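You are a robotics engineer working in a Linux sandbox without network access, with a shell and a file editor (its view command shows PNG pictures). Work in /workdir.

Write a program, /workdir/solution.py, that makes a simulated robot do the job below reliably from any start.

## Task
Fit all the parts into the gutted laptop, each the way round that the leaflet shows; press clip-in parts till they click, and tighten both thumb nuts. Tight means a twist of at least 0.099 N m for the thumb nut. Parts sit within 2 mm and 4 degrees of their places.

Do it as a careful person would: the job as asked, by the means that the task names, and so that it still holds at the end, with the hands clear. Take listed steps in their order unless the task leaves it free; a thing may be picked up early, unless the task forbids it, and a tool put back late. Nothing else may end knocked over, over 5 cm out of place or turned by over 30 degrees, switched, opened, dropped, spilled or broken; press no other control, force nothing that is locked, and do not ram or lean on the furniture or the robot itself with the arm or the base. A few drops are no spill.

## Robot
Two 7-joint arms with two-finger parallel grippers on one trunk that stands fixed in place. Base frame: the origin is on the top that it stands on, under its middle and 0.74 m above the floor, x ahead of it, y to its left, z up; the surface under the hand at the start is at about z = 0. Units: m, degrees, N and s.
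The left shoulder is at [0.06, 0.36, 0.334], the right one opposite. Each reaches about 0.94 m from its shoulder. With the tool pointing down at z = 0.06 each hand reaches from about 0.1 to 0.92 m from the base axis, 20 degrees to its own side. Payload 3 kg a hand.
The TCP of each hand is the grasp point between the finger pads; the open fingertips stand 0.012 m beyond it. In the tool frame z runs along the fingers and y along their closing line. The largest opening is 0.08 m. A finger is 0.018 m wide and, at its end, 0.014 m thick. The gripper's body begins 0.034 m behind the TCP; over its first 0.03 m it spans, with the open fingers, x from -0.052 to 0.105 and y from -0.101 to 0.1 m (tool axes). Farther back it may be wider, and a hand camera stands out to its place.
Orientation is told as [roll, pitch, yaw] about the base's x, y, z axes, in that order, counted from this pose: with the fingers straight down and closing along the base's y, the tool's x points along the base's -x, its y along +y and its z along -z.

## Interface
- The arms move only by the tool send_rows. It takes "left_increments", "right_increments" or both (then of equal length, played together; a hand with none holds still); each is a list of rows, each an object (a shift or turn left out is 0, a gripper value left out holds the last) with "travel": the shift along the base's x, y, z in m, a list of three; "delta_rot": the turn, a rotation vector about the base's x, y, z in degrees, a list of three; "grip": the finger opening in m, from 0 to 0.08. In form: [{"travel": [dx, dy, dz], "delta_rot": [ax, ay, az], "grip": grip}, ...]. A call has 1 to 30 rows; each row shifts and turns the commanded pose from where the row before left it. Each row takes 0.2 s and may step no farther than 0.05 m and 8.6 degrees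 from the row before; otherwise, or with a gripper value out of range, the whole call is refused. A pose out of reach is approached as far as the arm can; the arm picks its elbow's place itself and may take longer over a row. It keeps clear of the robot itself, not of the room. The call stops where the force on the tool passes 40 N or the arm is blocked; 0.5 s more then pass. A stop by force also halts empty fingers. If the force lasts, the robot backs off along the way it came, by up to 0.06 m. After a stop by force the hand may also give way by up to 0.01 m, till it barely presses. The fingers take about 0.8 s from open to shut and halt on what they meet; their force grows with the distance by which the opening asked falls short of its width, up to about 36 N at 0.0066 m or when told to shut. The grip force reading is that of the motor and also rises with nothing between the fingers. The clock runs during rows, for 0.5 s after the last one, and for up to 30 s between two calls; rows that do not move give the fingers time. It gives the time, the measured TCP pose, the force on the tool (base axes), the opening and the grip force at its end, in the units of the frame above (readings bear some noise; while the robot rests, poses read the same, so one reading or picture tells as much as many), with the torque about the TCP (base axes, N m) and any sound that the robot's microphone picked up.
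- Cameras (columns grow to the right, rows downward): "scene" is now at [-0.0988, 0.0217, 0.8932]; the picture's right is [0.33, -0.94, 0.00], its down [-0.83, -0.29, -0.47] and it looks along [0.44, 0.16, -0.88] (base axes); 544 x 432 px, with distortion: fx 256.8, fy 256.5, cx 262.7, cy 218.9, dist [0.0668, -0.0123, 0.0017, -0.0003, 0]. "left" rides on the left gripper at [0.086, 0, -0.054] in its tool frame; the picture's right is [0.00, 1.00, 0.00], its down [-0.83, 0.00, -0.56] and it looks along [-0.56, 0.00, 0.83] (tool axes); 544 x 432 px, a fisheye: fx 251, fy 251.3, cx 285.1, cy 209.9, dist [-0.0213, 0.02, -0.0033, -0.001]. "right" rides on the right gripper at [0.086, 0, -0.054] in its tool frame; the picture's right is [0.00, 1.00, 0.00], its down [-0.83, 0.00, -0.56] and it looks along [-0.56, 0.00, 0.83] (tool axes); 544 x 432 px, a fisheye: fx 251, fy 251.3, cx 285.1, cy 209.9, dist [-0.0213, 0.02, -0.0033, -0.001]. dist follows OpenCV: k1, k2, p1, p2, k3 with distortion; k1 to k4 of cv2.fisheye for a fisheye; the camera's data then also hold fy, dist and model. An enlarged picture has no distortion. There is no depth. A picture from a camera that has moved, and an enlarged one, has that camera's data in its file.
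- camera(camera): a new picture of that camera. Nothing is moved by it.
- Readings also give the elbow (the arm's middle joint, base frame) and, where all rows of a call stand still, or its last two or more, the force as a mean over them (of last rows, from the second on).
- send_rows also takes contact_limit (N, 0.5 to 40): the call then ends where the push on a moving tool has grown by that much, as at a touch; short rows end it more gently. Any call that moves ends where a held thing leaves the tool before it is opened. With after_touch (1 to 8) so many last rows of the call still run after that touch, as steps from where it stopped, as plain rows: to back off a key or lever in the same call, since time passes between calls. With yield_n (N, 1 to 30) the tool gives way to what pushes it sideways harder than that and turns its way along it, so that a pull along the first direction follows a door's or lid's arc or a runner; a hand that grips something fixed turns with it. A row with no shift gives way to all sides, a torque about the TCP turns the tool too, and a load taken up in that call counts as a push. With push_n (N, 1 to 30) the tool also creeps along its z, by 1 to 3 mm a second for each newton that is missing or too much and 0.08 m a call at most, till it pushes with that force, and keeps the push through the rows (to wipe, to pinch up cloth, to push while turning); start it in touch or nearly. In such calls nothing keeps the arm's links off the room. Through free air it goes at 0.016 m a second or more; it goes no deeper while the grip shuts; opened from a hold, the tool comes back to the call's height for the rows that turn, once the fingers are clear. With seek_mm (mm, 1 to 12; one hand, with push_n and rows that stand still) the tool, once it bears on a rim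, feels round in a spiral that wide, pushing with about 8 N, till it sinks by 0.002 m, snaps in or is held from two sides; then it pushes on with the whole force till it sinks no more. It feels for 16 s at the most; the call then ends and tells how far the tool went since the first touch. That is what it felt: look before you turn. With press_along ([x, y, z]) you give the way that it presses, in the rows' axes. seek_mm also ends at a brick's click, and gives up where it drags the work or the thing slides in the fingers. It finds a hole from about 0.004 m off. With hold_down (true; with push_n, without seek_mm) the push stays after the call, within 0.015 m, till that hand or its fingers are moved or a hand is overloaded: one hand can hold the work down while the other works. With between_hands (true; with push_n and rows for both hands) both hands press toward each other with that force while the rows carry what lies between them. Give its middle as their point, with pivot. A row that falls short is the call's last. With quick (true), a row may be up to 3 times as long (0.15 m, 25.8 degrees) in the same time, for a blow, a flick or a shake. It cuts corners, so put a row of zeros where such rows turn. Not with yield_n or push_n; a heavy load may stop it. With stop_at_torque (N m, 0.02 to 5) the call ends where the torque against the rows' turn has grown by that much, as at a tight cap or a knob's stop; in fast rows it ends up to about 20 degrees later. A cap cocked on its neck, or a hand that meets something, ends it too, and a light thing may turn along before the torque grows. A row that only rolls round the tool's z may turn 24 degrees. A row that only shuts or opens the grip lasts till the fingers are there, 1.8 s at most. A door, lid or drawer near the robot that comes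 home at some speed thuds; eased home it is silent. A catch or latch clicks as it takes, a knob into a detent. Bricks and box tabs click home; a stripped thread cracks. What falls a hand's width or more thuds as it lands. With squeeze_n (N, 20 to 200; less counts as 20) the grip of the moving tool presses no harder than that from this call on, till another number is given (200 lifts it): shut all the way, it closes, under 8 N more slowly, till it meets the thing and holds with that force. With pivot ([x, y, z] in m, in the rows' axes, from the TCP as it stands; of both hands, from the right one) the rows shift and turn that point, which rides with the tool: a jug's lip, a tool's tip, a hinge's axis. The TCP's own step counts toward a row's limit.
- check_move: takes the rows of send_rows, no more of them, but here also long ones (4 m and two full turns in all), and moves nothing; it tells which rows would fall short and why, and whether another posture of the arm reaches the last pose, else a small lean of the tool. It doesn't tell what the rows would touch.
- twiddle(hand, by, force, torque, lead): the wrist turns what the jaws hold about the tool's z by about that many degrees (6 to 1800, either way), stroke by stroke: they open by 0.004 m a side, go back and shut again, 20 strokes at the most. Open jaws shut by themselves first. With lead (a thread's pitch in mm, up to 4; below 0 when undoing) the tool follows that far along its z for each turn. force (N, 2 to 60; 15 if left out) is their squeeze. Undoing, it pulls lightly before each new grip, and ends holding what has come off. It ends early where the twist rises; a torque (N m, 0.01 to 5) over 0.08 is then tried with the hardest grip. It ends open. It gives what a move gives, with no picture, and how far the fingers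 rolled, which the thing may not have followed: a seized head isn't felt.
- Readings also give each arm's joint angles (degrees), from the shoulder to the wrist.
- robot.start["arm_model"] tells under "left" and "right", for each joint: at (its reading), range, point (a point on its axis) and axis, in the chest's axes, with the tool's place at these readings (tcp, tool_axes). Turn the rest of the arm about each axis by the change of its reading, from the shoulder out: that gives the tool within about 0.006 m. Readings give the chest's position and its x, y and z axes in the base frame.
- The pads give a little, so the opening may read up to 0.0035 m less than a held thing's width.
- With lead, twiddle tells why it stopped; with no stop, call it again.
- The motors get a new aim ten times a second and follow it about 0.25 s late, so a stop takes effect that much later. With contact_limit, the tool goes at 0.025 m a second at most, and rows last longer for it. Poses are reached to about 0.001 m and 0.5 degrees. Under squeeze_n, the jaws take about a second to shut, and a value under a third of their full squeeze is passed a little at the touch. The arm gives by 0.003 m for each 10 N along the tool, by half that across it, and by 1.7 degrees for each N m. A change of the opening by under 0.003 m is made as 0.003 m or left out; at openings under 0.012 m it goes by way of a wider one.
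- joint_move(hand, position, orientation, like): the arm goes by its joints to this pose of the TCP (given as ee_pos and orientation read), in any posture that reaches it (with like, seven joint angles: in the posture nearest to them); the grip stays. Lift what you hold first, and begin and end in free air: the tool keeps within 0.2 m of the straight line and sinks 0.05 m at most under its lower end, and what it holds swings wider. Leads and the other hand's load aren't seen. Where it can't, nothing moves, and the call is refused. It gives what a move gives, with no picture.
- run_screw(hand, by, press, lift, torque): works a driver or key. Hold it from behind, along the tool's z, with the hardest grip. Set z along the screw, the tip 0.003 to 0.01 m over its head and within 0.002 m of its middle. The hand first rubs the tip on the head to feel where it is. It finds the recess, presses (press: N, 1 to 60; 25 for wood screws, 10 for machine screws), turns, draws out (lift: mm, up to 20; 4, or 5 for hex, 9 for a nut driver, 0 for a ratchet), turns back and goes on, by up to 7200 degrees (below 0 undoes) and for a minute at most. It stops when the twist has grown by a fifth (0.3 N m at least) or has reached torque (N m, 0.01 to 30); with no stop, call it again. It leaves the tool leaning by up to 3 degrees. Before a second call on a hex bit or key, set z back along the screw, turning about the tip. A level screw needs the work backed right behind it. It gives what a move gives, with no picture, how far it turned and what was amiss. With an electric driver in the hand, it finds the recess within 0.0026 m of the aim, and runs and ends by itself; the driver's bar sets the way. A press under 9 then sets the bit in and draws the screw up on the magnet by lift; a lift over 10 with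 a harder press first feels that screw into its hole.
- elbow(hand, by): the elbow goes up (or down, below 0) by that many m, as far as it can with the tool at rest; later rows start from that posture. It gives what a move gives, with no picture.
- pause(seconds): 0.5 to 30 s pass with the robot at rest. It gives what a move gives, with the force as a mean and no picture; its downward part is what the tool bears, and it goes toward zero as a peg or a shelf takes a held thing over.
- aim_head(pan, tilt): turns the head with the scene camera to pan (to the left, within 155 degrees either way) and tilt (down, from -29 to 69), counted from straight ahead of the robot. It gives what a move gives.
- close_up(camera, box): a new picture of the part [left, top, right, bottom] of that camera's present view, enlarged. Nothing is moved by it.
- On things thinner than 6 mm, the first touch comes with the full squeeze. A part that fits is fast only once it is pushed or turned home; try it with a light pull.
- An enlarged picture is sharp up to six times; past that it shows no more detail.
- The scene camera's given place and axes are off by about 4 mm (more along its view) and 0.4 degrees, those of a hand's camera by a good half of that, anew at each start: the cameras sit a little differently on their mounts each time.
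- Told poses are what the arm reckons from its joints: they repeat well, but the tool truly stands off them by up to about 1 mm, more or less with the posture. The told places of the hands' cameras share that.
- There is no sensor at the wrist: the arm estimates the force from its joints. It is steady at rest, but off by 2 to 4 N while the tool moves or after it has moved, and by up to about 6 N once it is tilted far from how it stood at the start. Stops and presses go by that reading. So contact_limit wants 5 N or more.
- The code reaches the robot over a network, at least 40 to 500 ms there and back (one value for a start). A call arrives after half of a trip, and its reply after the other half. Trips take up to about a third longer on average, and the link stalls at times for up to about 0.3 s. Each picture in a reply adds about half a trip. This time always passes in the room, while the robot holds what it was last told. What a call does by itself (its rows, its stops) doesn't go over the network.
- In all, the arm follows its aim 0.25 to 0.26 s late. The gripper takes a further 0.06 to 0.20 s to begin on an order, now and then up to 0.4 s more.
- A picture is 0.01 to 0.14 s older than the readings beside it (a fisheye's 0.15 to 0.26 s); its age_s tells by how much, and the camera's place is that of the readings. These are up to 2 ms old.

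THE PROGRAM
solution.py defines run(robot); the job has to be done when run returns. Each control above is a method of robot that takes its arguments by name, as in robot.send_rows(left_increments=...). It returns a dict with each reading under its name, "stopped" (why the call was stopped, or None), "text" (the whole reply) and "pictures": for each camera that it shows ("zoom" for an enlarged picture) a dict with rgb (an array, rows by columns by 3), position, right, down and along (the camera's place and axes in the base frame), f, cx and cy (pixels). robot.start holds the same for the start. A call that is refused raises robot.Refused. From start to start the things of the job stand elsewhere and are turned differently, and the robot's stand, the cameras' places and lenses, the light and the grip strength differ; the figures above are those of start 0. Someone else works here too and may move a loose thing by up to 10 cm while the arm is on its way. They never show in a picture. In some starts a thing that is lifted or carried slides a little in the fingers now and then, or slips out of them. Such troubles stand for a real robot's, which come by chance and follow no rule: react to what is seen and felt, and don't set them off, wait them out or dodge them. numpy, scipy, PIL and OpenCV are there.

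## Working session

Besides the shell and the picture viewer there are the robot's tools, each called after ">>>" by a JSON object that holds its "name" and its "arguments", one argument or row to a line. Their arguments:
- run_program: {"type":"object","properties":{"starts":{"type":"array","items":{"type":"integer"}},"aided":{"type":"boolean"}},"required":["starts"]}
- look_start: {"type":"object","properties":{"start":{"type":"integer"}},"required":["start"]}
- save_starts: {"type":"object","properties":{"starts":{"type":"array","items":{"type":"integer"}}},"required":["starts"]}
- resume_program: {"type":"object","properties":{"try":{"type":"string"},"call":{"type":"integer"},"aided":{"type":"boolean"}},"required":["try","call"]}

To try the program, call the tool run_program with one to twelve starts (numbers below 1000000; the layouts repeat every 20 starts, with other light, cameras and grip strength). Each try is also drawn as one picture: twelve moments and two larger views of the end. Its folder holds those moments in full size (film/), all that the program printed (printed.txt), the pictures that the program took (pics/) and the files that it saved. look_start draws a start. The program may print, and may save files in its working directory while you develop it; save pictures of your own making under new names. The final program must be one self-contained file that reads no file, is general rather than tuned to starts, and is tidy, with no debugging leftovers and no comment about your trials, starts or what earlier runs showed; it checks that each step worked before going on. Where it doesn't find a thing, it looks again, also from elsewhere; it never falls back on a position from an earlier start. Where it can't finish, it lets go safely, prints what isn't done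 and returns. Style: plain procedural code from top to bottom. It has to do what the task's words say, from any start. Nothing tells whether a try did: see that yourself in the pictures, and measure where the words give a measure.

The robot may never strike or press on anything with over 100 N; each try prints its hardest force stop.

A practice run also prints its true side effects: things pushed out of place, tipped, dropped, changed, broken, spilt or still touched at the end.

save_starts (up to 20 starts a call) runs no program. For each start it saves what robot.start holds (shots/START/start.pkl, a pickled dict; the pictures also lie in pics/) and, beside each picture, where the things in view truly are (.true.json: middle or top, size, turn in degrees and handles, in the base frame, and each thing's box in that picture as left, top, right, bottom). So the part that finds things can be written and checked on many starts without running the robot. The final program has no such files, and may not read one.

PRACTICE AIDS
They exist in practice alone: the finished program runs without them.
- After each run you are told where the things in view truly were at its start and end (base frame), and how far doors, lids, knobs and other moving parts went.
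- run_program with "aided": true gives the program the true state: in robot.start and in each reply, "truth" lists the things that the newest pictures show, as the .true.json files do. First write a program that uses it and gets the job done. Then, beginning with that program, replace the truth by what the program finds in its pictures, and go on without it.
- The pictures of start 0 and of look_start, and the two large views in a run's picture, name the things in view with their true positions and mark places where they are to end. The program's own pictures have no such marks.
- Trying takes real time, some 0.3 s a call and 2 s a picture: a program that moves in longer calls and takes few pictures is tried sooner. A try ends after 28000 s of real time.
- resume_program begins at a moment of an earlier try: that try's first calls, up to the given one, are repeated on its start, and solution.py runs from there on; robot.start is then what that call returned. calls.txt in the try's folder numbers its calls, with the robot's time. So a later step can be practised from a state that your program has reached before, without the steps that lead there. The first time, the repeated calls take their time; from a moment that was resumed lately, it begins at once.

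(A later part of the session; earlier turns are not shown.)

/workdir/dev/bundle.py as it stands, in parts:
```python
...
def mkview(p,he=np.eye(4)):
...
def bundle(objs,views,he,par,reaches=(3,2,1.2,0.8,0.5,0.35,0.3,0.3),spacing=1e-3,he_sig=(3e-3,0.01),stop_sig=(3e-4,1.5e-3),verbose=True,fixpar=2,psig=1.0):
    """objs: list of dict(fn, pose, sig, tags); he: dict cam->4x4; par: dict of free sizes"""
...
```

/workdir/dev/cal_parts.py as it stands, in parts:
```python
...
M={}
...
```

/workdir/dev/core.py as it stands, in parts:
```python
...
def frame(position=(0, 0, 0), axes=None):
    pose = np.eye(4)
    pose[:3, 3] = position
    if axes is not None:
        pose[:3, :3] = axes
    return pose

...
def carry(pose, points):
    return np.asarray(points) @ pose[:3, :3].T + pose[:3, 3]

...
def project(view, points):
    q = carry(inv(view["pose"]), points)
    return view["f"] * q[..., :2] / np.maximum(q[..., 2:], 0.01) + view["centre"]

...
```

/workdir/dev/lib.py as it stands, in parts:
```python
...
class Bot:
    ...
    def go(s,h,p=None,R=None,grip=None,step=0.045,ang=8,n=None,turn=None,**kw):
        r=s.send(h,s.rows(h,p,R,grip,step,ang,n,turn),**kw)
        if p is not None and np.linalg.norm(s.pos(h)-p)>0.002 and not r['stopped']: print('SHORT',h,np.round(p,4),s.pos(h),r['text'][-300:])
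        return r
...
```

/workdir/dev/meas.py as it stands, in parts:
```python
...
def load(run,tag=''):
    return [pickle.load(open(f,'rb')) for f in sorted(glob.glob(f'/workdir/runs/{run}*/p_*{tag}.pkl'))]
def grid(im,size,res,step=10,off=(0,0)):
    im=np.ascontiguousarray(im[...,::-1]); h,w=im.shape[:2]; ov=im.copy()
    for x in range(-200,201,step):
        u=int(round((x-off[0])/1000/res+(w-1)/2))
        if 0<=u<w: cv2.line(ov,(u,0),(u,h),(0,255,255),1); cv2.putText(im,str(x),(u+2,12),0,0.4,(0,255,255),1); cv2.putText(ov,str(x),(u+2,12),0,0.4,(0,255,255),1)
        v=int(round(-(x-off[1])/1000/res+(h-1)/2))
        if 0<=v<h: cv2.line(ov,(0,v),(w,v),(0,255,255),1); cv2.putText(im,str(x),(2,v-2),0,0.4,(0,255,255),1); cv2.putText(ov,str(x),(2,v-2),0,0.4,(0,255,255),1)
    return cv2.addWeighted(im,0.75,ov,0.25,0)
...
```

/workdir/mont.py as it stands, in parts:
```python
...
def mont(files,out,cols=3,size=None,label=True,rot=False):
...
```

View /workdir/pics/a.png

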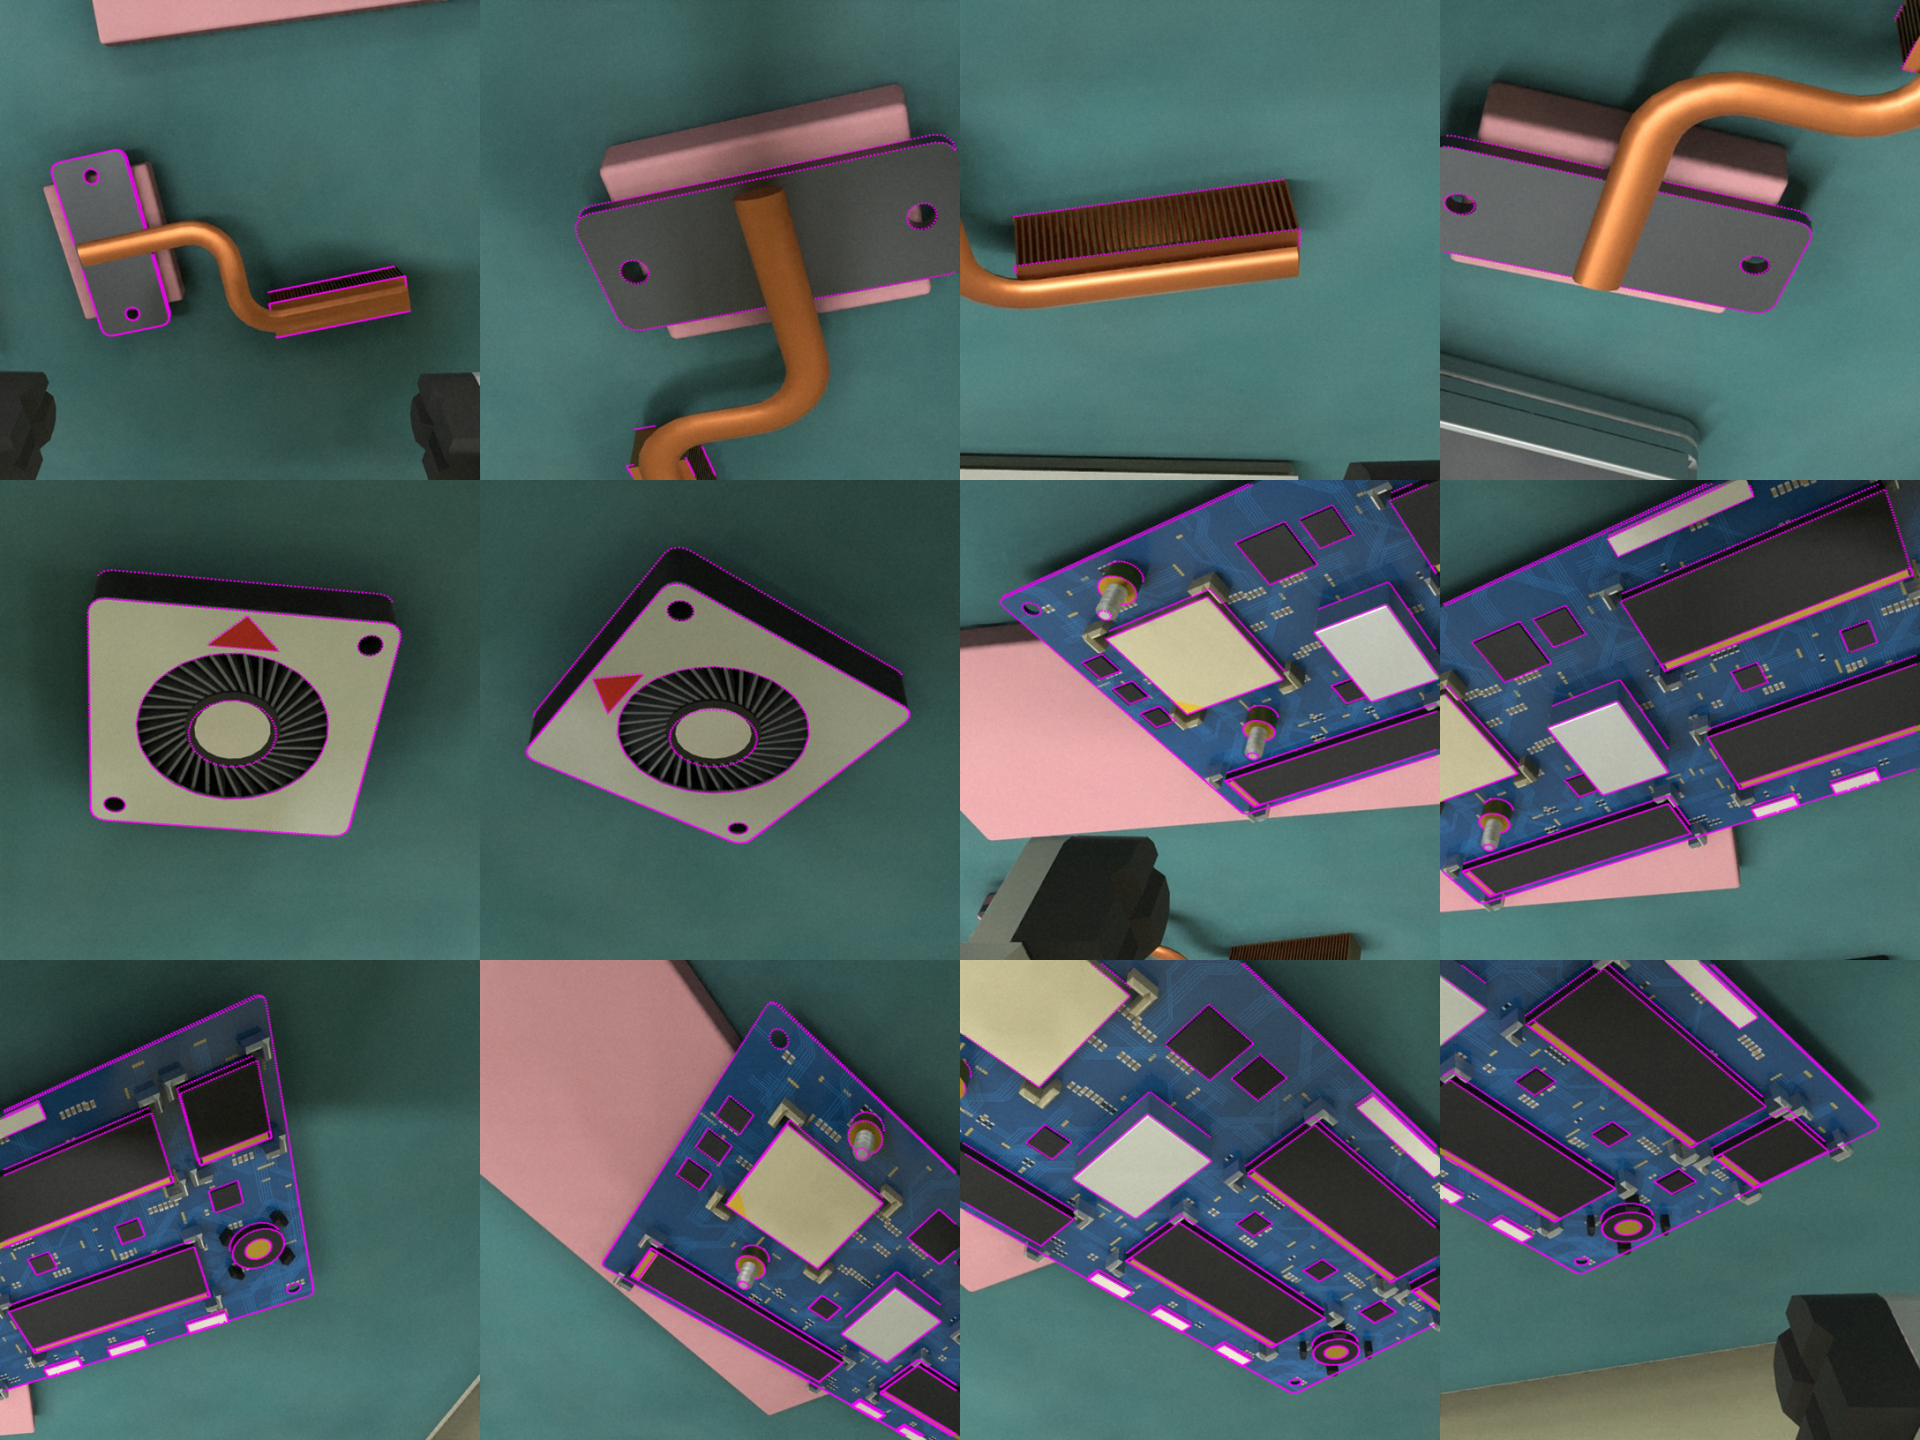

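```bash
cd /workdir/dev; cat > cal_left2.py <<'E'
from cal_left import *
init,he,par=pickle.load(open('p3.pkl','rb'))
P=load('011'); V=[mkview(p,he['left']) for p in P if p['cam']=='left']
fix=dict(W=208.15,D=108.15,ox=98,oy=48,k_y=30,f_x=23,sy=30,t=1.6)
for k in par:
    if k not in ('k_l','k_h','k_fh','f_h','f_rh'): par[k]*=1.0105
for k in fix: par.pop(k)
par['f_r']=15
for k in ('ah','qh'): par[k]=max(par[k],1.9)
he['left']=he['left']@frame((0,0,-0.0018))
O=[dict(fn=lambda p,n=n:M[n][0](dict(p,**fix)),pose=init[n],sig=[2e-3,2e-3,2e-3,3e-3,3e-3,0.02],tags=[n],spacing=2e-3) for n in init]
bundle(O,V,he,par,reaches=(1.5,1.2,1,0.8,0.6,0.5,0.4,0.35),fixpar=1,verbose=True,stop_sig=(4e-4,1.5e-3),psig=1.5)
for o in O: init[o['tags'][0]]=o['pose']
par.update(fix)
pickle.dump((init,he,par,[v['pose'] for v in V]),open('p4.pkl','wb'))
def og2(v,pose,cx,cy,size,z,res=0.1):
    w,h=int(size[0]/res),int(size[1]/res)
    u,vv=np.meshgrid((np.arange(w)-(w-1)/2)*res+cx,-(np.arange(h)-(h-1)/2)*res+cy)
    uv=project(v,carry(pose,np.dstack([u,vv,np.full(u.shape,z)])*1e-3)).astype(np.float32)
    from meas import grid
    return grid(cv2.remap(np.ascontiguousarray(v['rgb']),uv[...,0],uv[...,1],cv2.INTER_CUBIC),np.array(size)*1e-3,res*1e-3,10,(cx,cy))
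mont([og2(V[0],init['sink'],-50,10,(140,100),15,0.15),og2(V[17],init['board'],-68,0,(80,110),7,0.15),og2(V[19],init['board'],70,0,(80,110),7,0.15)],'/workdir/pics/a.png',2,None)
E
time python3 cal_left2.py
```

```text
reach 1.5 n 23975 med |r| mm 0.112 inl 0.55
reach 1.2 n 23997 med |r| mm 0.079 inl 0.65
reach 1 n 23906 med |r| mm 0.073 inl 0.65
reach 0.8 n 23999 med |r| mm 0.069 inl 0.66
reach 0.6 n 23912 med |r| mm 0.067 inl 0.66
reach 0.5 n 24004 med |r| mm 0.065 inl 0.65
reach 0.4 n 23918 med |r| mm 0.064 inl 0.64
reach 0.35 n 24008 med |r| mm 0.063 inl 0.64
['sink'] [3.7853e+02 5.5391e+02 4.1000e-01] [ 2.00e-02  2.00e-02 -7.73e+01]
['fan'] [370.05 788.95   0.79] [-8.0000e-02  4.0000e-02 -1.6581e+02]
['board'] [187.78 719.3    9.63] [-9.0000e-02  1.1000e-01  1.1581e+02]
he left [ 1.49 -0.05 -4.43] [-0.12  0.02 -0.21]
stop rms [0.28 0.27 0.25] [0.024 0.027 0.028]
{'k_w': 30.03, 'k_d': 76.05, 'k_l': 10.71, 'k_h': 13.67, 'k_o': 5.86, 'k_0': -115.71, 'k_1': -57.88, 'k_2': 38.14, 'k_3': 54.3, 'k_fh': 13.27, 'f_w': 56.23, 'f_t': 56.22, 'f_h': 9.87, 'f_o': 38.07, 'f_r': 15.13, 'f_rh': 9.7, 'f_a': 27.23, 'f_b': 6.75, 'f_c': 20.11, 'f_d': 4.51, 'can_w': 21.66, 'can_d': 29.67, 'can_h': 10.59, 'cw': 33.95, 'ch': 4.84, 'sd': 9.29, 'sh': 7.56, 'td': 3.0, 'th': 17.03, 'rw': 65.5, 'rd': 23.62, 'rh': 4.92, 'gs': 2.2, 'ww': 19.94, 'wd': 23.56, 'mw': 77.51, 'md': 15.86, 'ed': 16.05, 'eh': 4.88, 'eg': 8.14, 'aw': 34.22, 'ad': 5.17, 'ah': 2.89, 'bw': 14.21, 'qh': 1.82, 'can_x': -19.01, 'can_y': -0.06, 'cx': -68.06, 'cy': 15.98, 'r1x': 38.04, 'r1y': 26.2, 'r2x': 37.93, 'r2y': -23.88, 'wx': 89.01, 'wy': 28.17, 'mx': -55.97, 'my': -40.05, 'ex': 89.12, 'ey': -22.05, 'ax': 27.07, 'ay': 50.51, 'b0': 11.0, 'by': -50.63, 'b1': 37.02, 'b2': 67.08, 'q0x': -96.53, 'q0y': 23.49, 'q0w': 7.4, 'q1x':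 -96.44, 'q1y': 11.44, 'q1w': 7.4, 'q2x': -96.58, 'q2y': -0.47, 'q2w': 7.35, 'q3x': -28.92, 'q3y': 34.88, 'q3w': 14.7, 'q4x': -13.45, 'q4y': 36.43, 'q4w': 9.62, 'q5x': -37.94, 'q5y': -16.05, 'q5w': 8.52, 'q6x': 23.51, 'q6y': 0.42, 'q6w': 7.53, 'q7x': 53.83, 'q7y': 0.43, 'q7w': 7.69, 'q8x': 84.09, 'q8y': -0.04, 'q8w': 8.75}
real	0m10.841s
user	0m12.966s
sys	0m0.360s
```

View /workdir/pics/a.png

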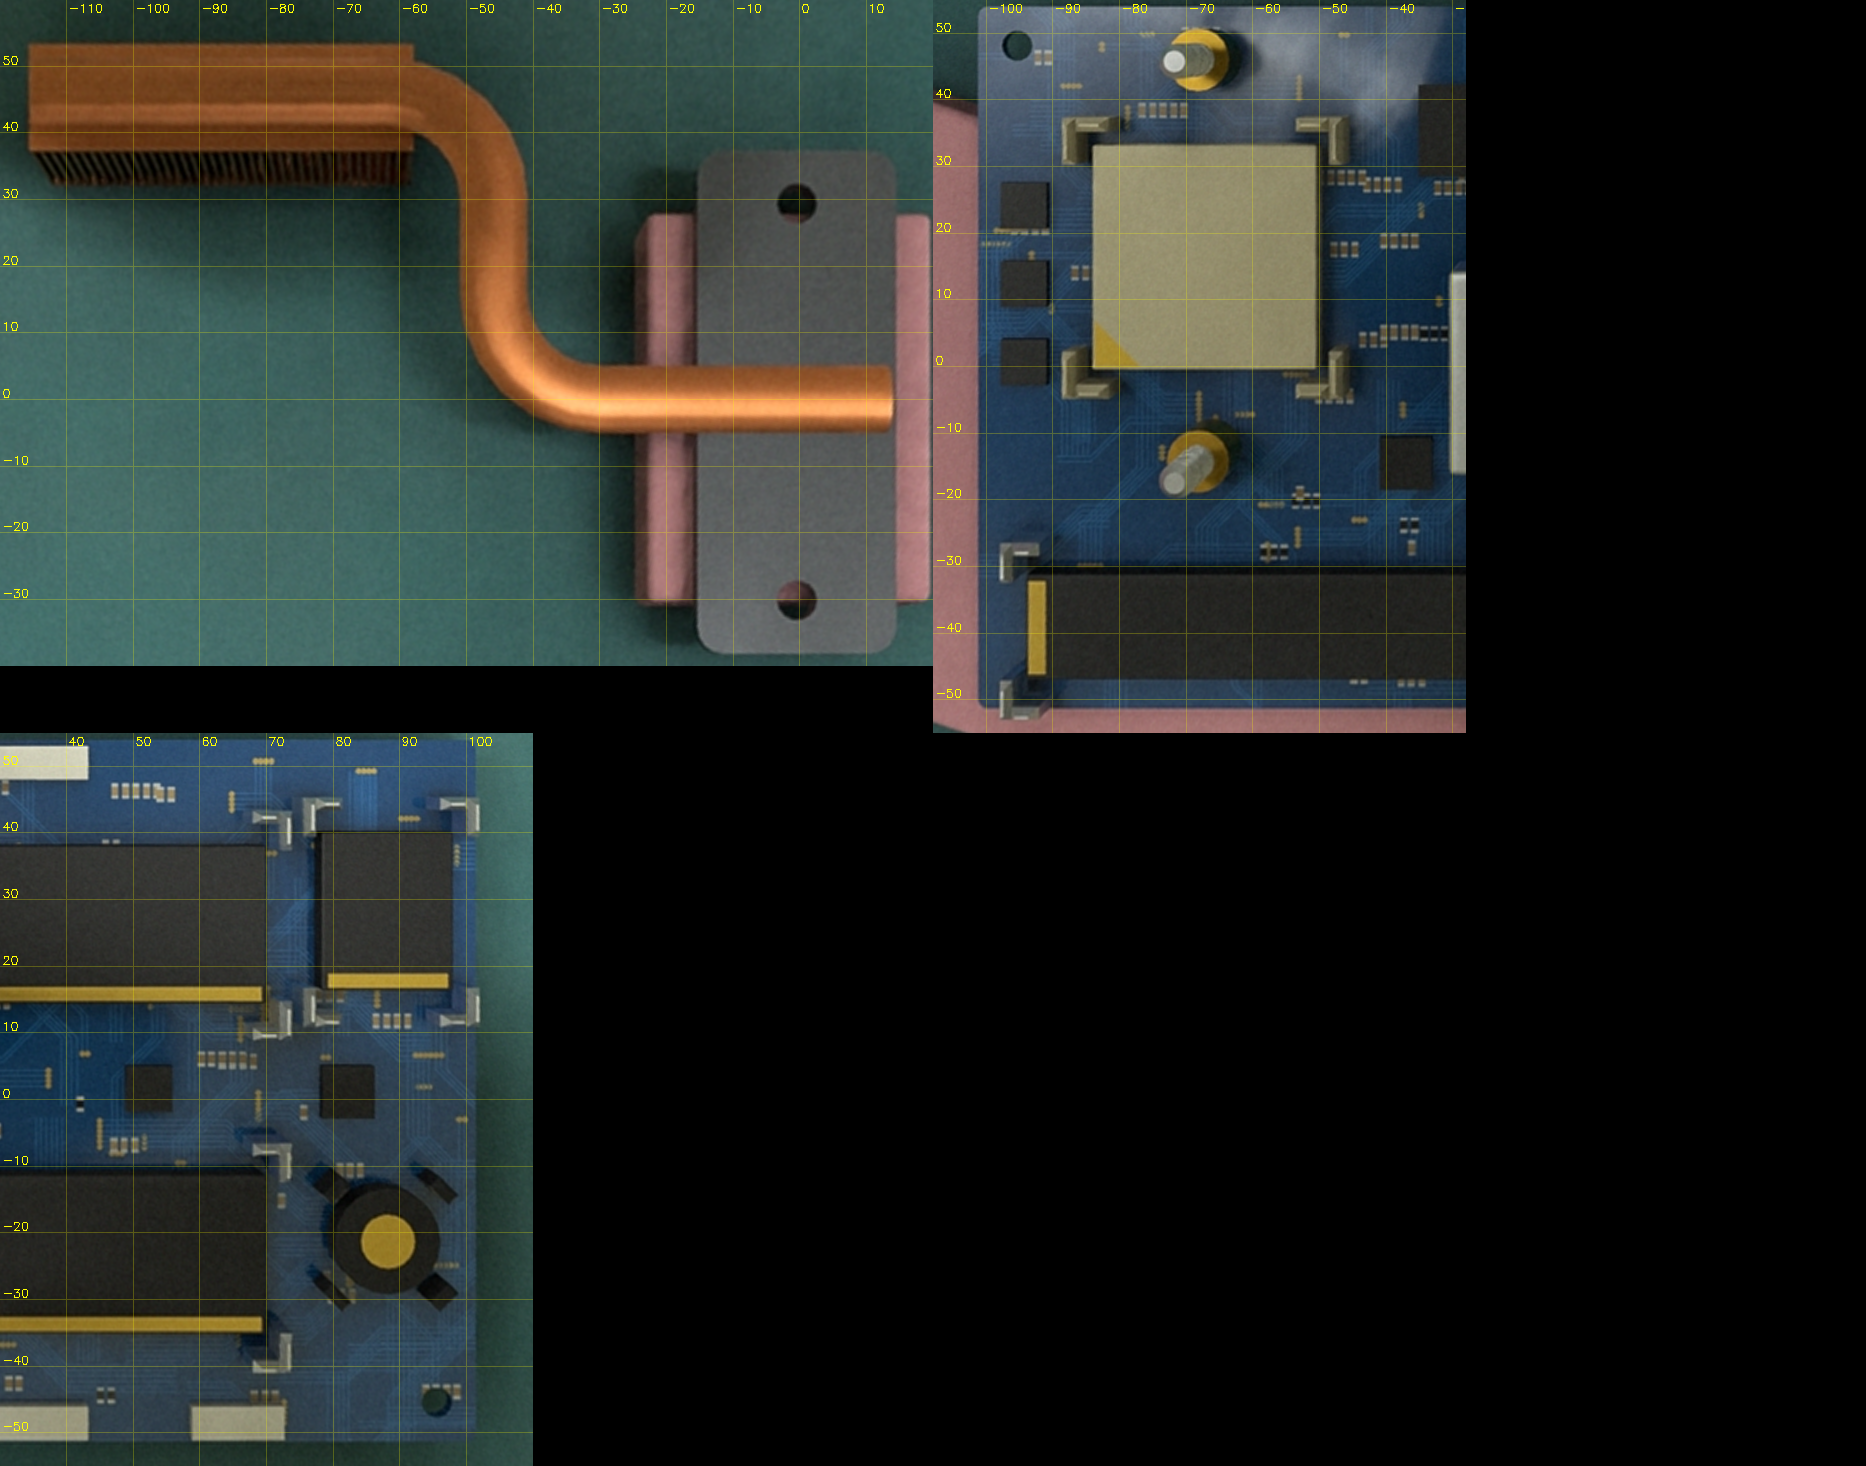

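```bash
cd /workdir/dev; cat > t1.py <<'E'
import pickle,json,glob,numpy as np
s=pickle.load(open('/workdir/shots/0/start.pkl','rb'))
print(s['arm_model']); print([k for k in s])
for i in range(20):
    T={}
    for f in glob.glob(f'/workdir/shots/{i}/pics/*.true.json'):
        for t in json.load(open(f))['things']: T[(t['name'],tuple(t['centre']))]=t
    print(i,' '.join(f"{t['name'].split()[-1][:4]}({t['centre'][0]*100:.0f},{t['centre'][1]*100:.0f},{t['yaw']:.0f})" for t in T.values()))
E
python3 t1.py
```

```text
{'left': {'at': [-5.47, -10.55, -1.36, 136.65, -0.33, 53.85, -6.66], 'range': [[-164.0, 164.0], [-99.0, 99.0], [-164.0, 164.0], [6.0, 174.0], [-164.0, 164.0], [-33.0, 179.0], [-209.0, 119.0]], 'point': [[0.06, 0.36, 0.0], [0.06, 0.36, 0.0], [0.0024, 0.3545, 0.3107], [0.0829, 0.3642, 0.3258], [0.4394, 0.406, 0.1662], [0.4394, 0.406, 0.1662], [0.5269, 0.4162, 0.0592]], 'axis': [[0.0, 0.0, -1.0], [-0.0954, 0.9954, 0.0], [0.1822, 0.0175, -0.9831], [-0.1185, 0.9929, -0.0043], [-0.8025, -0.0932, 0.5893], [-0.1151, 0.9934, 0.0003], [-0.0007, -0.0004, 1.0]], 'slides': [False, False, False, False, False, False, False], 'tcp': [0.5269, 0.4162, -0.0408], 'tool_axes': [[-1.0, 0.0009, -0.0007], [0.0009, 1.0, 0.0004], [0.0007, 0.0004, -1.0]]}, 'right': {'at': [27.71, 12.3, 4.2, 107.75, -1.03, 59.94, 32.33], 'range': [[-164.0, 164.0], [-99.0, 99.0], [-164.0, 164.0], [6.0, 174.0], [-164.0, 164.0], [-33.0, 179.0], [-209.0, 119.0]], 'point': [[0.06, -0.36, 0.0], [0.06, -0.36, 0.0], [0.1196, -0.3287, 0.3088], [0.188, -0.286, 0.2912], [0.5046, -0.0874, 0.1705], [0.5046, -0.0874, 0.1705], [0.579, -0.0402, 0.0636]], 'axis': [[0.0, 0.0, 1.0], [-0.4649, 0.8853, 0.0], [0.1887, 0.0991, 0.977], [-0.5271, 0.8497, 0.0156], [0.7316, 0.463, -0.5003], [-0.5348, 0.845, 0.0], [0.0006, 0.0004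, -1.0]], 'slides': [False, False, False, False, False, False, False], 'tcp': [0.5791, -0.0402, -0.0364], 'tool_axes': [[-1.0, 0.0, -0.0006], [0.0, 1.0, 0.0004], [0.0006, 0.0004, -1.0]]}}
['stopped', 'text', 'time_s', 'left_ee_pos', 'left_orientation', 'left_contact_force', 'left_wrist_torque', 'left_finger_gap', 'left_gripper_force', 'left_joint angles', 'left_elbow', 'right_ee_pos', 'right_orientation', 'right_contact_force', 'right_wrist_torque', 'right_finger_gap', 'right_gripper_force', 'right_joint angles', 'right_elbow', 'chest position', 'chest axes', 'head pan, tilt', 'pictures', 'arm_model']
0 lapt(34,31,-85) boar(19,72,116) sink(38,60,-77) fan(37,79,-166) boar(43,-20,54) spea(43,-12,-104) spea(46,-1,-17) proc(27,-3,-93) modu(27,4,-93) modu(33,4,-93) stic(33,-6,-93) card(27,-9,-93) cell(32,-13,-93) nut(20,-16,28) jack(45,10,8) cove(13,15,-150)
1 lapt(30,15,-93) boar(18,54,-169) sink(38,46,-79) fan(32,70,-114) boar(52,-2,170) spea(56,-18,-68) spea(36,-12,141) proc(14,-19,-66) modu(11,-12,-66) modu(17,-10,-66) stic(21,-18,-66) card(17,-24,-66) cell(23,-25,-66) nut(38,-17,27) nut(45,-6,-48) cove(44,-19,112)
2 lapt(32,21,-88) boar(35,71,1) sink(42,51,-125) boar(65,-4,178) spea(66,-13,117) spea(50,1,105) proc(25,-12,-91) modu(24,-4,-91) modu(30,-5,-91) stic(30,-14,-91) card(25,-18,-91) cell(30,-22,-91) nut(13,27,-169) nut(51,16,-116) jack(18,-1,133) cove(41,-11,74)
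3 lapt(31,31,-84) boar(37,80,-62) sink(40,59,-76) fan(40,72,-86) boar(19,-18,-180) spea(67,17,44) spea(47,-6,-111) proc(25,-3,-89) modu(24,5,-89) modu(31,5,-89) stic(31,-5,-89) card(25,-9,-89) cell(31,-12,-89) nut(56,3,115) nut(39,-17,146) jack(52,4,-143)
4 lapt(31,16,-94) boar(31,63,-21) sink(41,44,-90) fan(57,66,179) boar(56,2,19) spea(57,-12,-97) spea(38,-12,-72) proc(23,-15,-94) modu(23,-7,-94) modu(29,-8,-94) stic(29,-18,-94) card(23,-21,-94) cell(28,-25,-94) nut(35,-5,-68) nut(16,-18,170) jack(65,-18,57)
5 lapt(36,30,-89) boar(27,79,-8) sink(41,62,-107) fan(45,77,24) boar(50,-8,82) spea(57,28,-108) spea(46,-18,147) proc(25,-2,-93) modu(25,6,-93) modu(31,6,-93) stic(31,-4,-93) card(25,-7,-93) cell(30,-11,-93) nut(17,2,-130) nut(10,5,43) jack(27,-18,55)
6 lapt(33,20,-90) boar(38,69,93) sink(41,46,-99) fan(40,60,-94) boar(53,-24,-174) spea(42,-23,-46) spea(65,-0,156) proc(27,-12,-94) modu(27,-5,-94) modu(33,-5,-94) stic(32,-15,-94) card(26,-18,-94) cell(31,-22,-94) nut(57,1,-36) nut(5,-22,71) jack(64,-8,-124)
7 lapt(33,41,-91) boar(8,64,-97) sink(43,68,-84) fan(44,82,88) boar(34,-7,-7) spea(44,5,-145) spea(10,3,-57) proc(25,9,-90) modu(24,16,-90) modu(30,16,-90) stic(31,6,-90) card(25,3,-90) cell(30,-1,-90) nut(13,22,-151) nut(61,-1,-149) jack(18,6,53)
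8 lapt(30,21,-89) sink(37,48,-80) boar(45,-16,58) spea(47,-6,118) spea(11,12,19) proc(21,-13,-91) modu(20,-6,-91) modu(26,-6,-91) stic(26,-16,-91) card(21,-19,-91) cell(26,-23,-91) nut(56,4,111) jack(40,-4,-176) cove(36,1,179) cove(30,-29,134) disk(44,-28,87)
9 lapt(32,51,-89) boar(15,83,-16) sink(41,81,-100) fan(23,99,-127) boar(52,2,-128) spea(49,32,-77) spea(37,-2,92) proc(23,17,-95) modu(23,24,-95) modu(29,24,-95) stic(28,14,-95) card(22,11,-95) cell(27,7,-95) nut(8,50,141) nut(44,15,83) jack(44,21,-140)
10 lapt(29,5,-90) boar(29,55,-40) sink(35,32,-81) fan(34,48,-81) boar(45,-30,17) spea(35,-45,-113) spea(45,-20,46) proc(20,-27,-88) modu(20,-20,-88) modu(26,-20,-88) stic(26,-30,-88) card(21,-33,-88) cell(26,-37,-88) jack(13,-8,-49) cove(7,-22,-47) cove(2,-9,-140)
11 lapt(34,31,-90) boar(20,65,3) sink(42,57,-83) fan(45,79,94) boar(10,17,-97) spea(59,-4,76) spea(38,-15,75) proc(25,-4,-87) modu(24,3,-87) modu(30,4,-87) stic(31,-6,-87) card(25,-10,-87) cell(31,-13,-87) nut(19,29,145) jack(45,4,113) cove(62,9,177)
12 lapt(35,7,-92) boar(37,55,-81) sink(40,34,-90) fan(41,46,-86) boar(38,-25,-109) spea(63,-2,178) spea(52,-6,101) proc(24,-27,-91) modu(24,-20,-91) modu(30,-20,-91) stic(30,-30,-91) card(24,-33,-91) cell(30,-37,-91) nut(52,0,-167) jack(18,-27,-15) cove(29,-44,147)
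13 lapt(28,26,-90) boar(12,60,142) sink(35,57,-100) fan(35,78,142) boar(40,-8,-16) spea(45,3,-60) spea(56,-13,-150) proc(24,-6,-86) modu(23,1,-86) modu(30,2,-86) stic(30,-8,-86) card(25,-12,-86) cell(31,-15,-86) nut(6,-12,-68) jack(-3,8,153) cove(43,25,71)
14 lapt(32,32,-89) boar(23,75,76) sink(43,59,-105) fan(43,82,167) boar(41,-0,-126) spea(51,-9,-3) spea(43,9,86) proc(25,-1,-90) modu(24,6,-90) modu(30,6,-90) stic(31,-4,-90) card(25,-7,-90) cell(30,-11,-90) nut(55,24,-85) jack(69,17,-122) cove(8,-9,-159)
15 lapt(28,21,-91) boar(28,71,146) sink(33,48,-95) fan(38,69,7) boar(30,-13,-106) spea(46,-19,-49) spea(34,-4,159) proc(15,-12,-92) modu(14,-4,-92) modu(21,-4,-92) stic(20,-14,-92) card(15,-18,-92) cell(20,-22,-92) nut(51,-10,-5) jack(-6,9,42) cove(40,-15,105)
16 lapt(28,28,-90) sink(38,54,-98) fan(39,67,-107) boar(57,11,119) spea(36,-14,106) spea(33,-25,89) proc(23,-4,-91) modu(22,4,-91) modu(29,4,-91) stic(29,-6,-91) card(23,-10,-91) cell(28,-13,-91) nut(39,1,-90) jack(37,-8,120) cove(16,-2,67) cove(47,4,-140)
17 lapt(32,42,-90) boar(21,74,-158) sink(44,69,-106) fan(40,88,6) boar(5,17,-114) spea(49,10,-89) spea(14,27,4) proc(25,9,-90) modu(24,16,-90) modu(30,16,-90) stic(31,6,-90) card(25,3,-90) cell(30,-1,-90) nut(51,5,-42) nut(54,19,-80) jack(47,20,-108)
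18 lapt(28,26,-90) boar(26,68,176) sink(36,54,-95) fan(36,68,-144) boar(33,3,-119) spea(57,0,147) spea(11,-10,88) proc(20,-5,-89) modu(19,2,-89) modu(26,2,-89) stic(26,-8,-89) card(20,-11,-89) cell(26,-15,-89) nut(34,-21,76) nut(38,-14,-61) jack(46,-19,25)
19 lapt(32,31,-87) boar(37,78,-81) sink(41,58,-90) fan(38,71,-85) boar(52,-1,98) spea(45,-12,98) spea(65,4,109) proc(25,-1,-90) modu(24,6,-90) modu(30,6,-90) stic(31,-4,-90) card(25,-7,-90) cell(30,-11,-90) nut(59,15,99) nut(48,42,172) jack(46,-4,-100)
```

```bash
cd /workdir; cat > solution.py <<'E'
import sys,time; sys.path.insert(0,'/workdir/dev')
from lib import *
def run(robot):
    b=Bot(robot)
    b.go('right',[0.4,-0.4,0.35]); b.go('left',[0.4,0.36,0.35])
    for r in (0.12,0.15,0.18,0.21,0.24,0.27,0.79,0.80,0.81,0.83):
        for yaw in (0,90,-90,-180):
            t=time.time()
            p=np.array([0.06+r,0.36,0.03]) if r<0.5 else np.array([0.06+r*0.7071,0.36+r*0.7071,0.03])
            d=p-b.cmd['left'][0]
            x=robot.check_move(left_increments=[{'travel':[0,0,0],'delta_rot':[0,0,yaw]},{'travel':[d[0],d[1],0]},{'travel':[0,0,d[2]]}])
            print(r,yaw,round(time.time()-t,2),x['text'][:500], [k for k in x])
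E
```

```text
(no output)
```

>>> {"name": "run_program", "arguments": {
  "starts": [0]
}}

```text
start 0: the program ran to its end; ended at 14 s after 42 calls; force stops 0; side effects: none; picture: runs/012_start0/film.png
truly, at the start (base frame, m): gutted laptop middle [0.338, 0.308, 0.009], turned -85.0 degrees; main board middle [0.189, 0.72, 0.018], turned 116.0 degrees; heat sink middle [0.376, 0.605, 0.009], turned -77.0 degrees; cooling fan middle [0.371, 0.789, 0.005], turned -166.0 degrees; port board middle [0.431, -0.2, 0.005], turned 54.0 degrees; laptop speaker middle [0.427, -0.115, 0.005], turned -104.0 degrees; laptop speaker middle [0.459, -0.012, 0.005], turned -17.0 degrees; processor middle [0.27, -0.03, 0.015], turned -93.0 degrees; ram module middle [0.267, 0.044, 0.016], turned -93.0 degrees; ram module middle [0.329, 0.041, 0.016], turned -93.0 degrees; solid state stick middle [0.327, -0.057, 0.016], turned -93.0 degrees; wifi card middle [0.267, -0.09, 0.016], turned -93.0 degrees; coin cell middle [0.319, -0.129, 0.016], turned -93.0 degrees; thumb nut middle [0.195, -0.165, 0.005], turned 28.0 degrees; charging jack middle [0.451, 0.104, 0.006], turned 8.0 degrees; hinge cover middle [0.127, 0.151, 0.005], turned -150.0 degrees
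truly, at the end (base frame, m): gutted laptop middle [0.338, 0.308, 0.009], turned -85.0 degrees; main board middle [0.189, 0.72, 0.018], turned 116.0 degrees; heat sink middle [0.376, 0.605, 0.009], turned -77.0 degrees; cooling fan middle [0.371, 0.789, 0.005], turned -166.0 degrees; port board middle [0.431, -0.2, 0.005], turned 54.0 degrees; laptop speaker middle [0.427, -0.115, 0.005], turned -104.0 degrees; laptop speaker middle [0.459, -0.012, 0.005], turned -17.0 degrees; processor middle [0.27, -0.03, 0.015], turned -93.0 degrees; ram module middle [0.267, 0.044, 0.016], turned -93.0 degrees; ram module middle [0.329, 0.041, 0.016], turned -93.0 degrees; solid state stick middle [0.327, -0.057, 0.016], turned -93.0 degrees; wifi card middle [0.267, -0.09, 0.016], turned -93.0 degrees; coin cell middle [0.319, -0.129, 0.016], turned -93.0 degrees; thumb nut middle [0.195, -0.165, 0.005], turned 28.0 degrees; thumb nut middle [0.185, -0.056, 0.005], turned -23.0 degrees; charging jack middle [0.451, 0.104, 0.006], turned 8.0 degrees

0.8 -180 0.41 left hand would fall short: row 2, 3 (row 2: joint 7 at its end (1 is at the shoulder); short by 0.04 m and 0.0 degrees; no clear posture reaches the last pose from here; it does with the tool turned by [30.0, 0.0, 0.0] degrees about the base axes) ['stopped', 'text', 'left hand would fall short', 'pictures']
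0.81 0 0.35 left hand would fall short: row 2, 3 (row 2: the arm is stretched; short by 0.041 m and 0.0 degrees; no clear posture reaches the last pose from here; it does with the tool turned by [21.0, -21.0, 0.0] degrees about the base axes) ['stopped', 'text', 'left hand would fall short', 'pictures']
0.81 90 0.44 left hand would fall short: row 2, 3 (row 2: the arm is stretched; short by 0.041 m and 0.0 degrees; no clear posture reaches the last pose from here; it does with the tool turned by [21.0, -21.0, 0.0] degrees about the base axes) ['stopped', 'text', 'left hand would fall short', 'pictures']
0.81 -90 0.44 left hand would fall short: row 2, 3 (row 2: the arm is stretched; short by 0.042 m and 0.0 degrees; no clear posture reaches the last pose from here; it does with the tool turned by [21.0, -21.0, 0.0] degrees about the base axes) ['stopped', 'text', 'left hand would fall short', 'pictures']
0.81 -180 0.42 left hand would fall short: row 2, 3 (row 2: joint 7 at its end (1 is at the shoulder); short by 0.047 m and 0.0 degrees; no clear posture reaches the last pose from here; it does with the tool turned by [21.0, -21.0, 0.0] degrees about the base axes) ['stopped', 'text', 'left hand would fall short', 'pictures']
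0.83 0 0.34 left hand would fall short: row 2, 3 (row 2: the arm is stretched; short by 0.062 m and 0.0 degrees; no clear posture reaches the last pose from here) ['stopped', 'text', 'left hand would fall short', 'pictures']
0.83 90 0.43 left hand would fall short: row 2, 3 (row 2: the arm is stretched; short by 0.062 m and 0.0 degrees; no clear posture reaches the last pose from here) ['stopped', 'text', 'left hand would fall short', 'pictures']
0.83 -90 0.43 left hand would fall short: row 2, 3 (row 2: the arm is stretched; short by 0.062 m and 0.0 degrees; no clear posture reaches the last pose from here) ['stopped', 'text', 'left hand would fall short', 'pictures']
0.83 -180 0.42 left hand would fall short: row 2, 3 (row 2: joint 7 at its end (1 is at the shoulder); short by 0.069 m and 0.0 degrees; no clear posture reaches the last pose from here) ['stopped', 'text', 'left hand would fall short', 'pictures']
```

```bash
cd /workdir; sed "s/\['stopped.*//; s/left hand would fall short//" runs/012_start0/printed.txt | head -32
```

```text
0.12 0 0.18 : row 3 (row 3: the arm would meet the robot's body; short by 0.317 m and 0.0 degrees; no clear posture reaches the last pose from here) 
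0.12 90 0.26 : row 2, 3 (row 2: the arm would meet the robot's body; short by 0.022 m and 0.0 degrees; no clear posture reaches the last pose from here) 
0.12 -90 0.26 : row 2, 3 (row 2: the arm would meet the robot's body; short by 0.018 m and 0.0 degrees; no clear posture reaches the last pose from here) 
0.12 -180 0.54 : row 3 (row 3: joint 2, 4 at its end (1 is at the shoulder); short by 0.305 m and 0.0 degrees; no clear posture reaches the last pose from here) 
0.15 0 0.17 : row 3 (row 3: the arm would meet the robot's body; short by 0.3 m and 0.0 degrees; no clear posture reaches the last pose from here) 
0.15 90 0.27 : row 3 (row 3: the arm would meet the robot's body; short by 0.311 m and 0.0 degrees; no clear posture reaches the last pose from here) 
0.15 -90 0.26 : row 3 (row 3: the arm would meet the robot's body; short by 0.311 m and 0.0 degrees; no clear posture reaches the last pose from here) 
0.15 -180 0.32 : row 3 (row 3: joint 2, 4 at its end (1 is at the shoulder); short by 0.287 m and 0.0 degrees; no clear posture reaches the last pose from here; it does with the tool turned by [-11.0, 11.0, 0.0] degrees about the base axes) 
0.18 0 0.16 : row 3 (row 3: the arm would meet the robot's body; short by 0.278 m and 0.0 degrees; no clear posture reaches the last pose from here; it does with the tool turned by [-21.0, 21.0, 0.0] degrees about the base axes) 
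0.18 90 0.25 : row 3 (row 3: the arm would meet the robot's body; short by 0.28 m and 0.0 degrees; no clear posture reaches the last pose from here; it does with the tool turned by [-21.0, 21.0, 0.0] degrees about the base axes) 
0.18 -90 0.26 : row 3 (row 3: the arm would meet the robot's body; short by 0.284 m and 0.0 degrees; no clear posture reaches the last pose from here; it does with the tool turned by [0.0, 30.0, 0.0] degrees about the base axes) 
0.18 -180 0.31 : row 3 (row 3: joint 2, 4 at its end (1 is at the shoulder); short by 0.264 m and 0.0 degrees; another posture of the arm reaches the last pose) 
0.21 0 0.15 : row 3 (row 3: the arm would meet the robot's body; short by 0.246 m and 0.0 degrees; another posture of the arm reaches the last pose) 
0.21 90 0.24 : row 3 (row 3: the arm would meet the robot's body; short by 0.246 m and 0.0 degrees; another posture of the arm reaches the last pose) 
0.21 -90 0.24 : row 3 (row 3: the arm would meet the robot's body; short by 0.251 m and 0.0 degrees; another posture of the arm reaches the last pose) 
0.21 -180 0.3 : row 3 (row 3: joint 2, 4 at its end (1 is at the shoulder); short by 0.23 m and 0.0 degrees; another posture of the arm reaches the last pose) 
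0.24 0 0.15 : row 3 (row 3: the arm would meet the robot's body; short by 0.193 m and 0.0 degrees; another posture of the arm reaches the last pose) 
0.24 90 0.24 : row 3 (row 3: the arm would meet the robot's body; short by 0.213 m and 0.0 degrees; another posture of the arm reaches the last pose) 
0.24 -90 0.24 : row 3 (row 3: the arm would meet the robot's body; short by 0.193 m and 0.0 degrees; another posture of the arm reaches the last pose) 
0.24 -180 0.33 : row 3 (row 3: the arm would meet the robot's body; short by 0.193 m and 0.0 degrees; another posture of the arm reaches the last pose) 
0.27 0 0.09 every row is in reach 
0.27 90 0.1 every row is in reach 
0.27 -90 0.25 every row is in reach 
0.27 -180 0.34 : row 3 (row 3: the arm would meet the robot's body; short by 0.141 m and 0.0 degrees; another posture of the arm reaches the last pose) 
0.79 0 0.44 : row 2, 3 (row 2: the arm is stretched; short by 0.019 m and 0.0 degrees; another posture of the arm reaches the last pose) 
0.79 90 0.31 : row 2, 3 (row 2: the arm is stretched; short by 0.019 m and 0.0 degrees; another posture of the arm reaches the last pose) 
0.79 -90 0.32 : row 2, 3 (row 2: the arm is stretched; short by 0.019 m and 0.0 degrees; another posture of the arm reaches the last pose) 
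0.79 -180 0.39 : row 2, 3 (row 2: joint 7 at its end (1 is at the shoulder); short by 0.03 m and 0.0 degrees; another posture of the arm reaches the last pose) 
0.8 0 0.25 : row 2, 3 (row 2: the arm is stretched; short by 0.03 m and 0.0 degrees; another posture of the arm reaches the last pose) 
0.8 90 0.33 : row 2, 3 (row 2: the arm is stretched; short by 0.03 m and 0.0 degrees; another posture of the arm reaches the last pose) 
0.8 -90 0.37 : row 2, 3 (row 2: the arm is stretched; short by 0.03 m and 0.0 degrees; another posture of the arm reaches the last pose) 
0.8 -180 0.41 : row 2, 3 (row 2: joint 7 at its end (1 is at the shoulder); short by 0.04 m and 0.0 degrees; no clear posture reaches the last pose from here; it does with the tool turned by [30.0, 0.0, 0.0] degrees about the base axes) 
```

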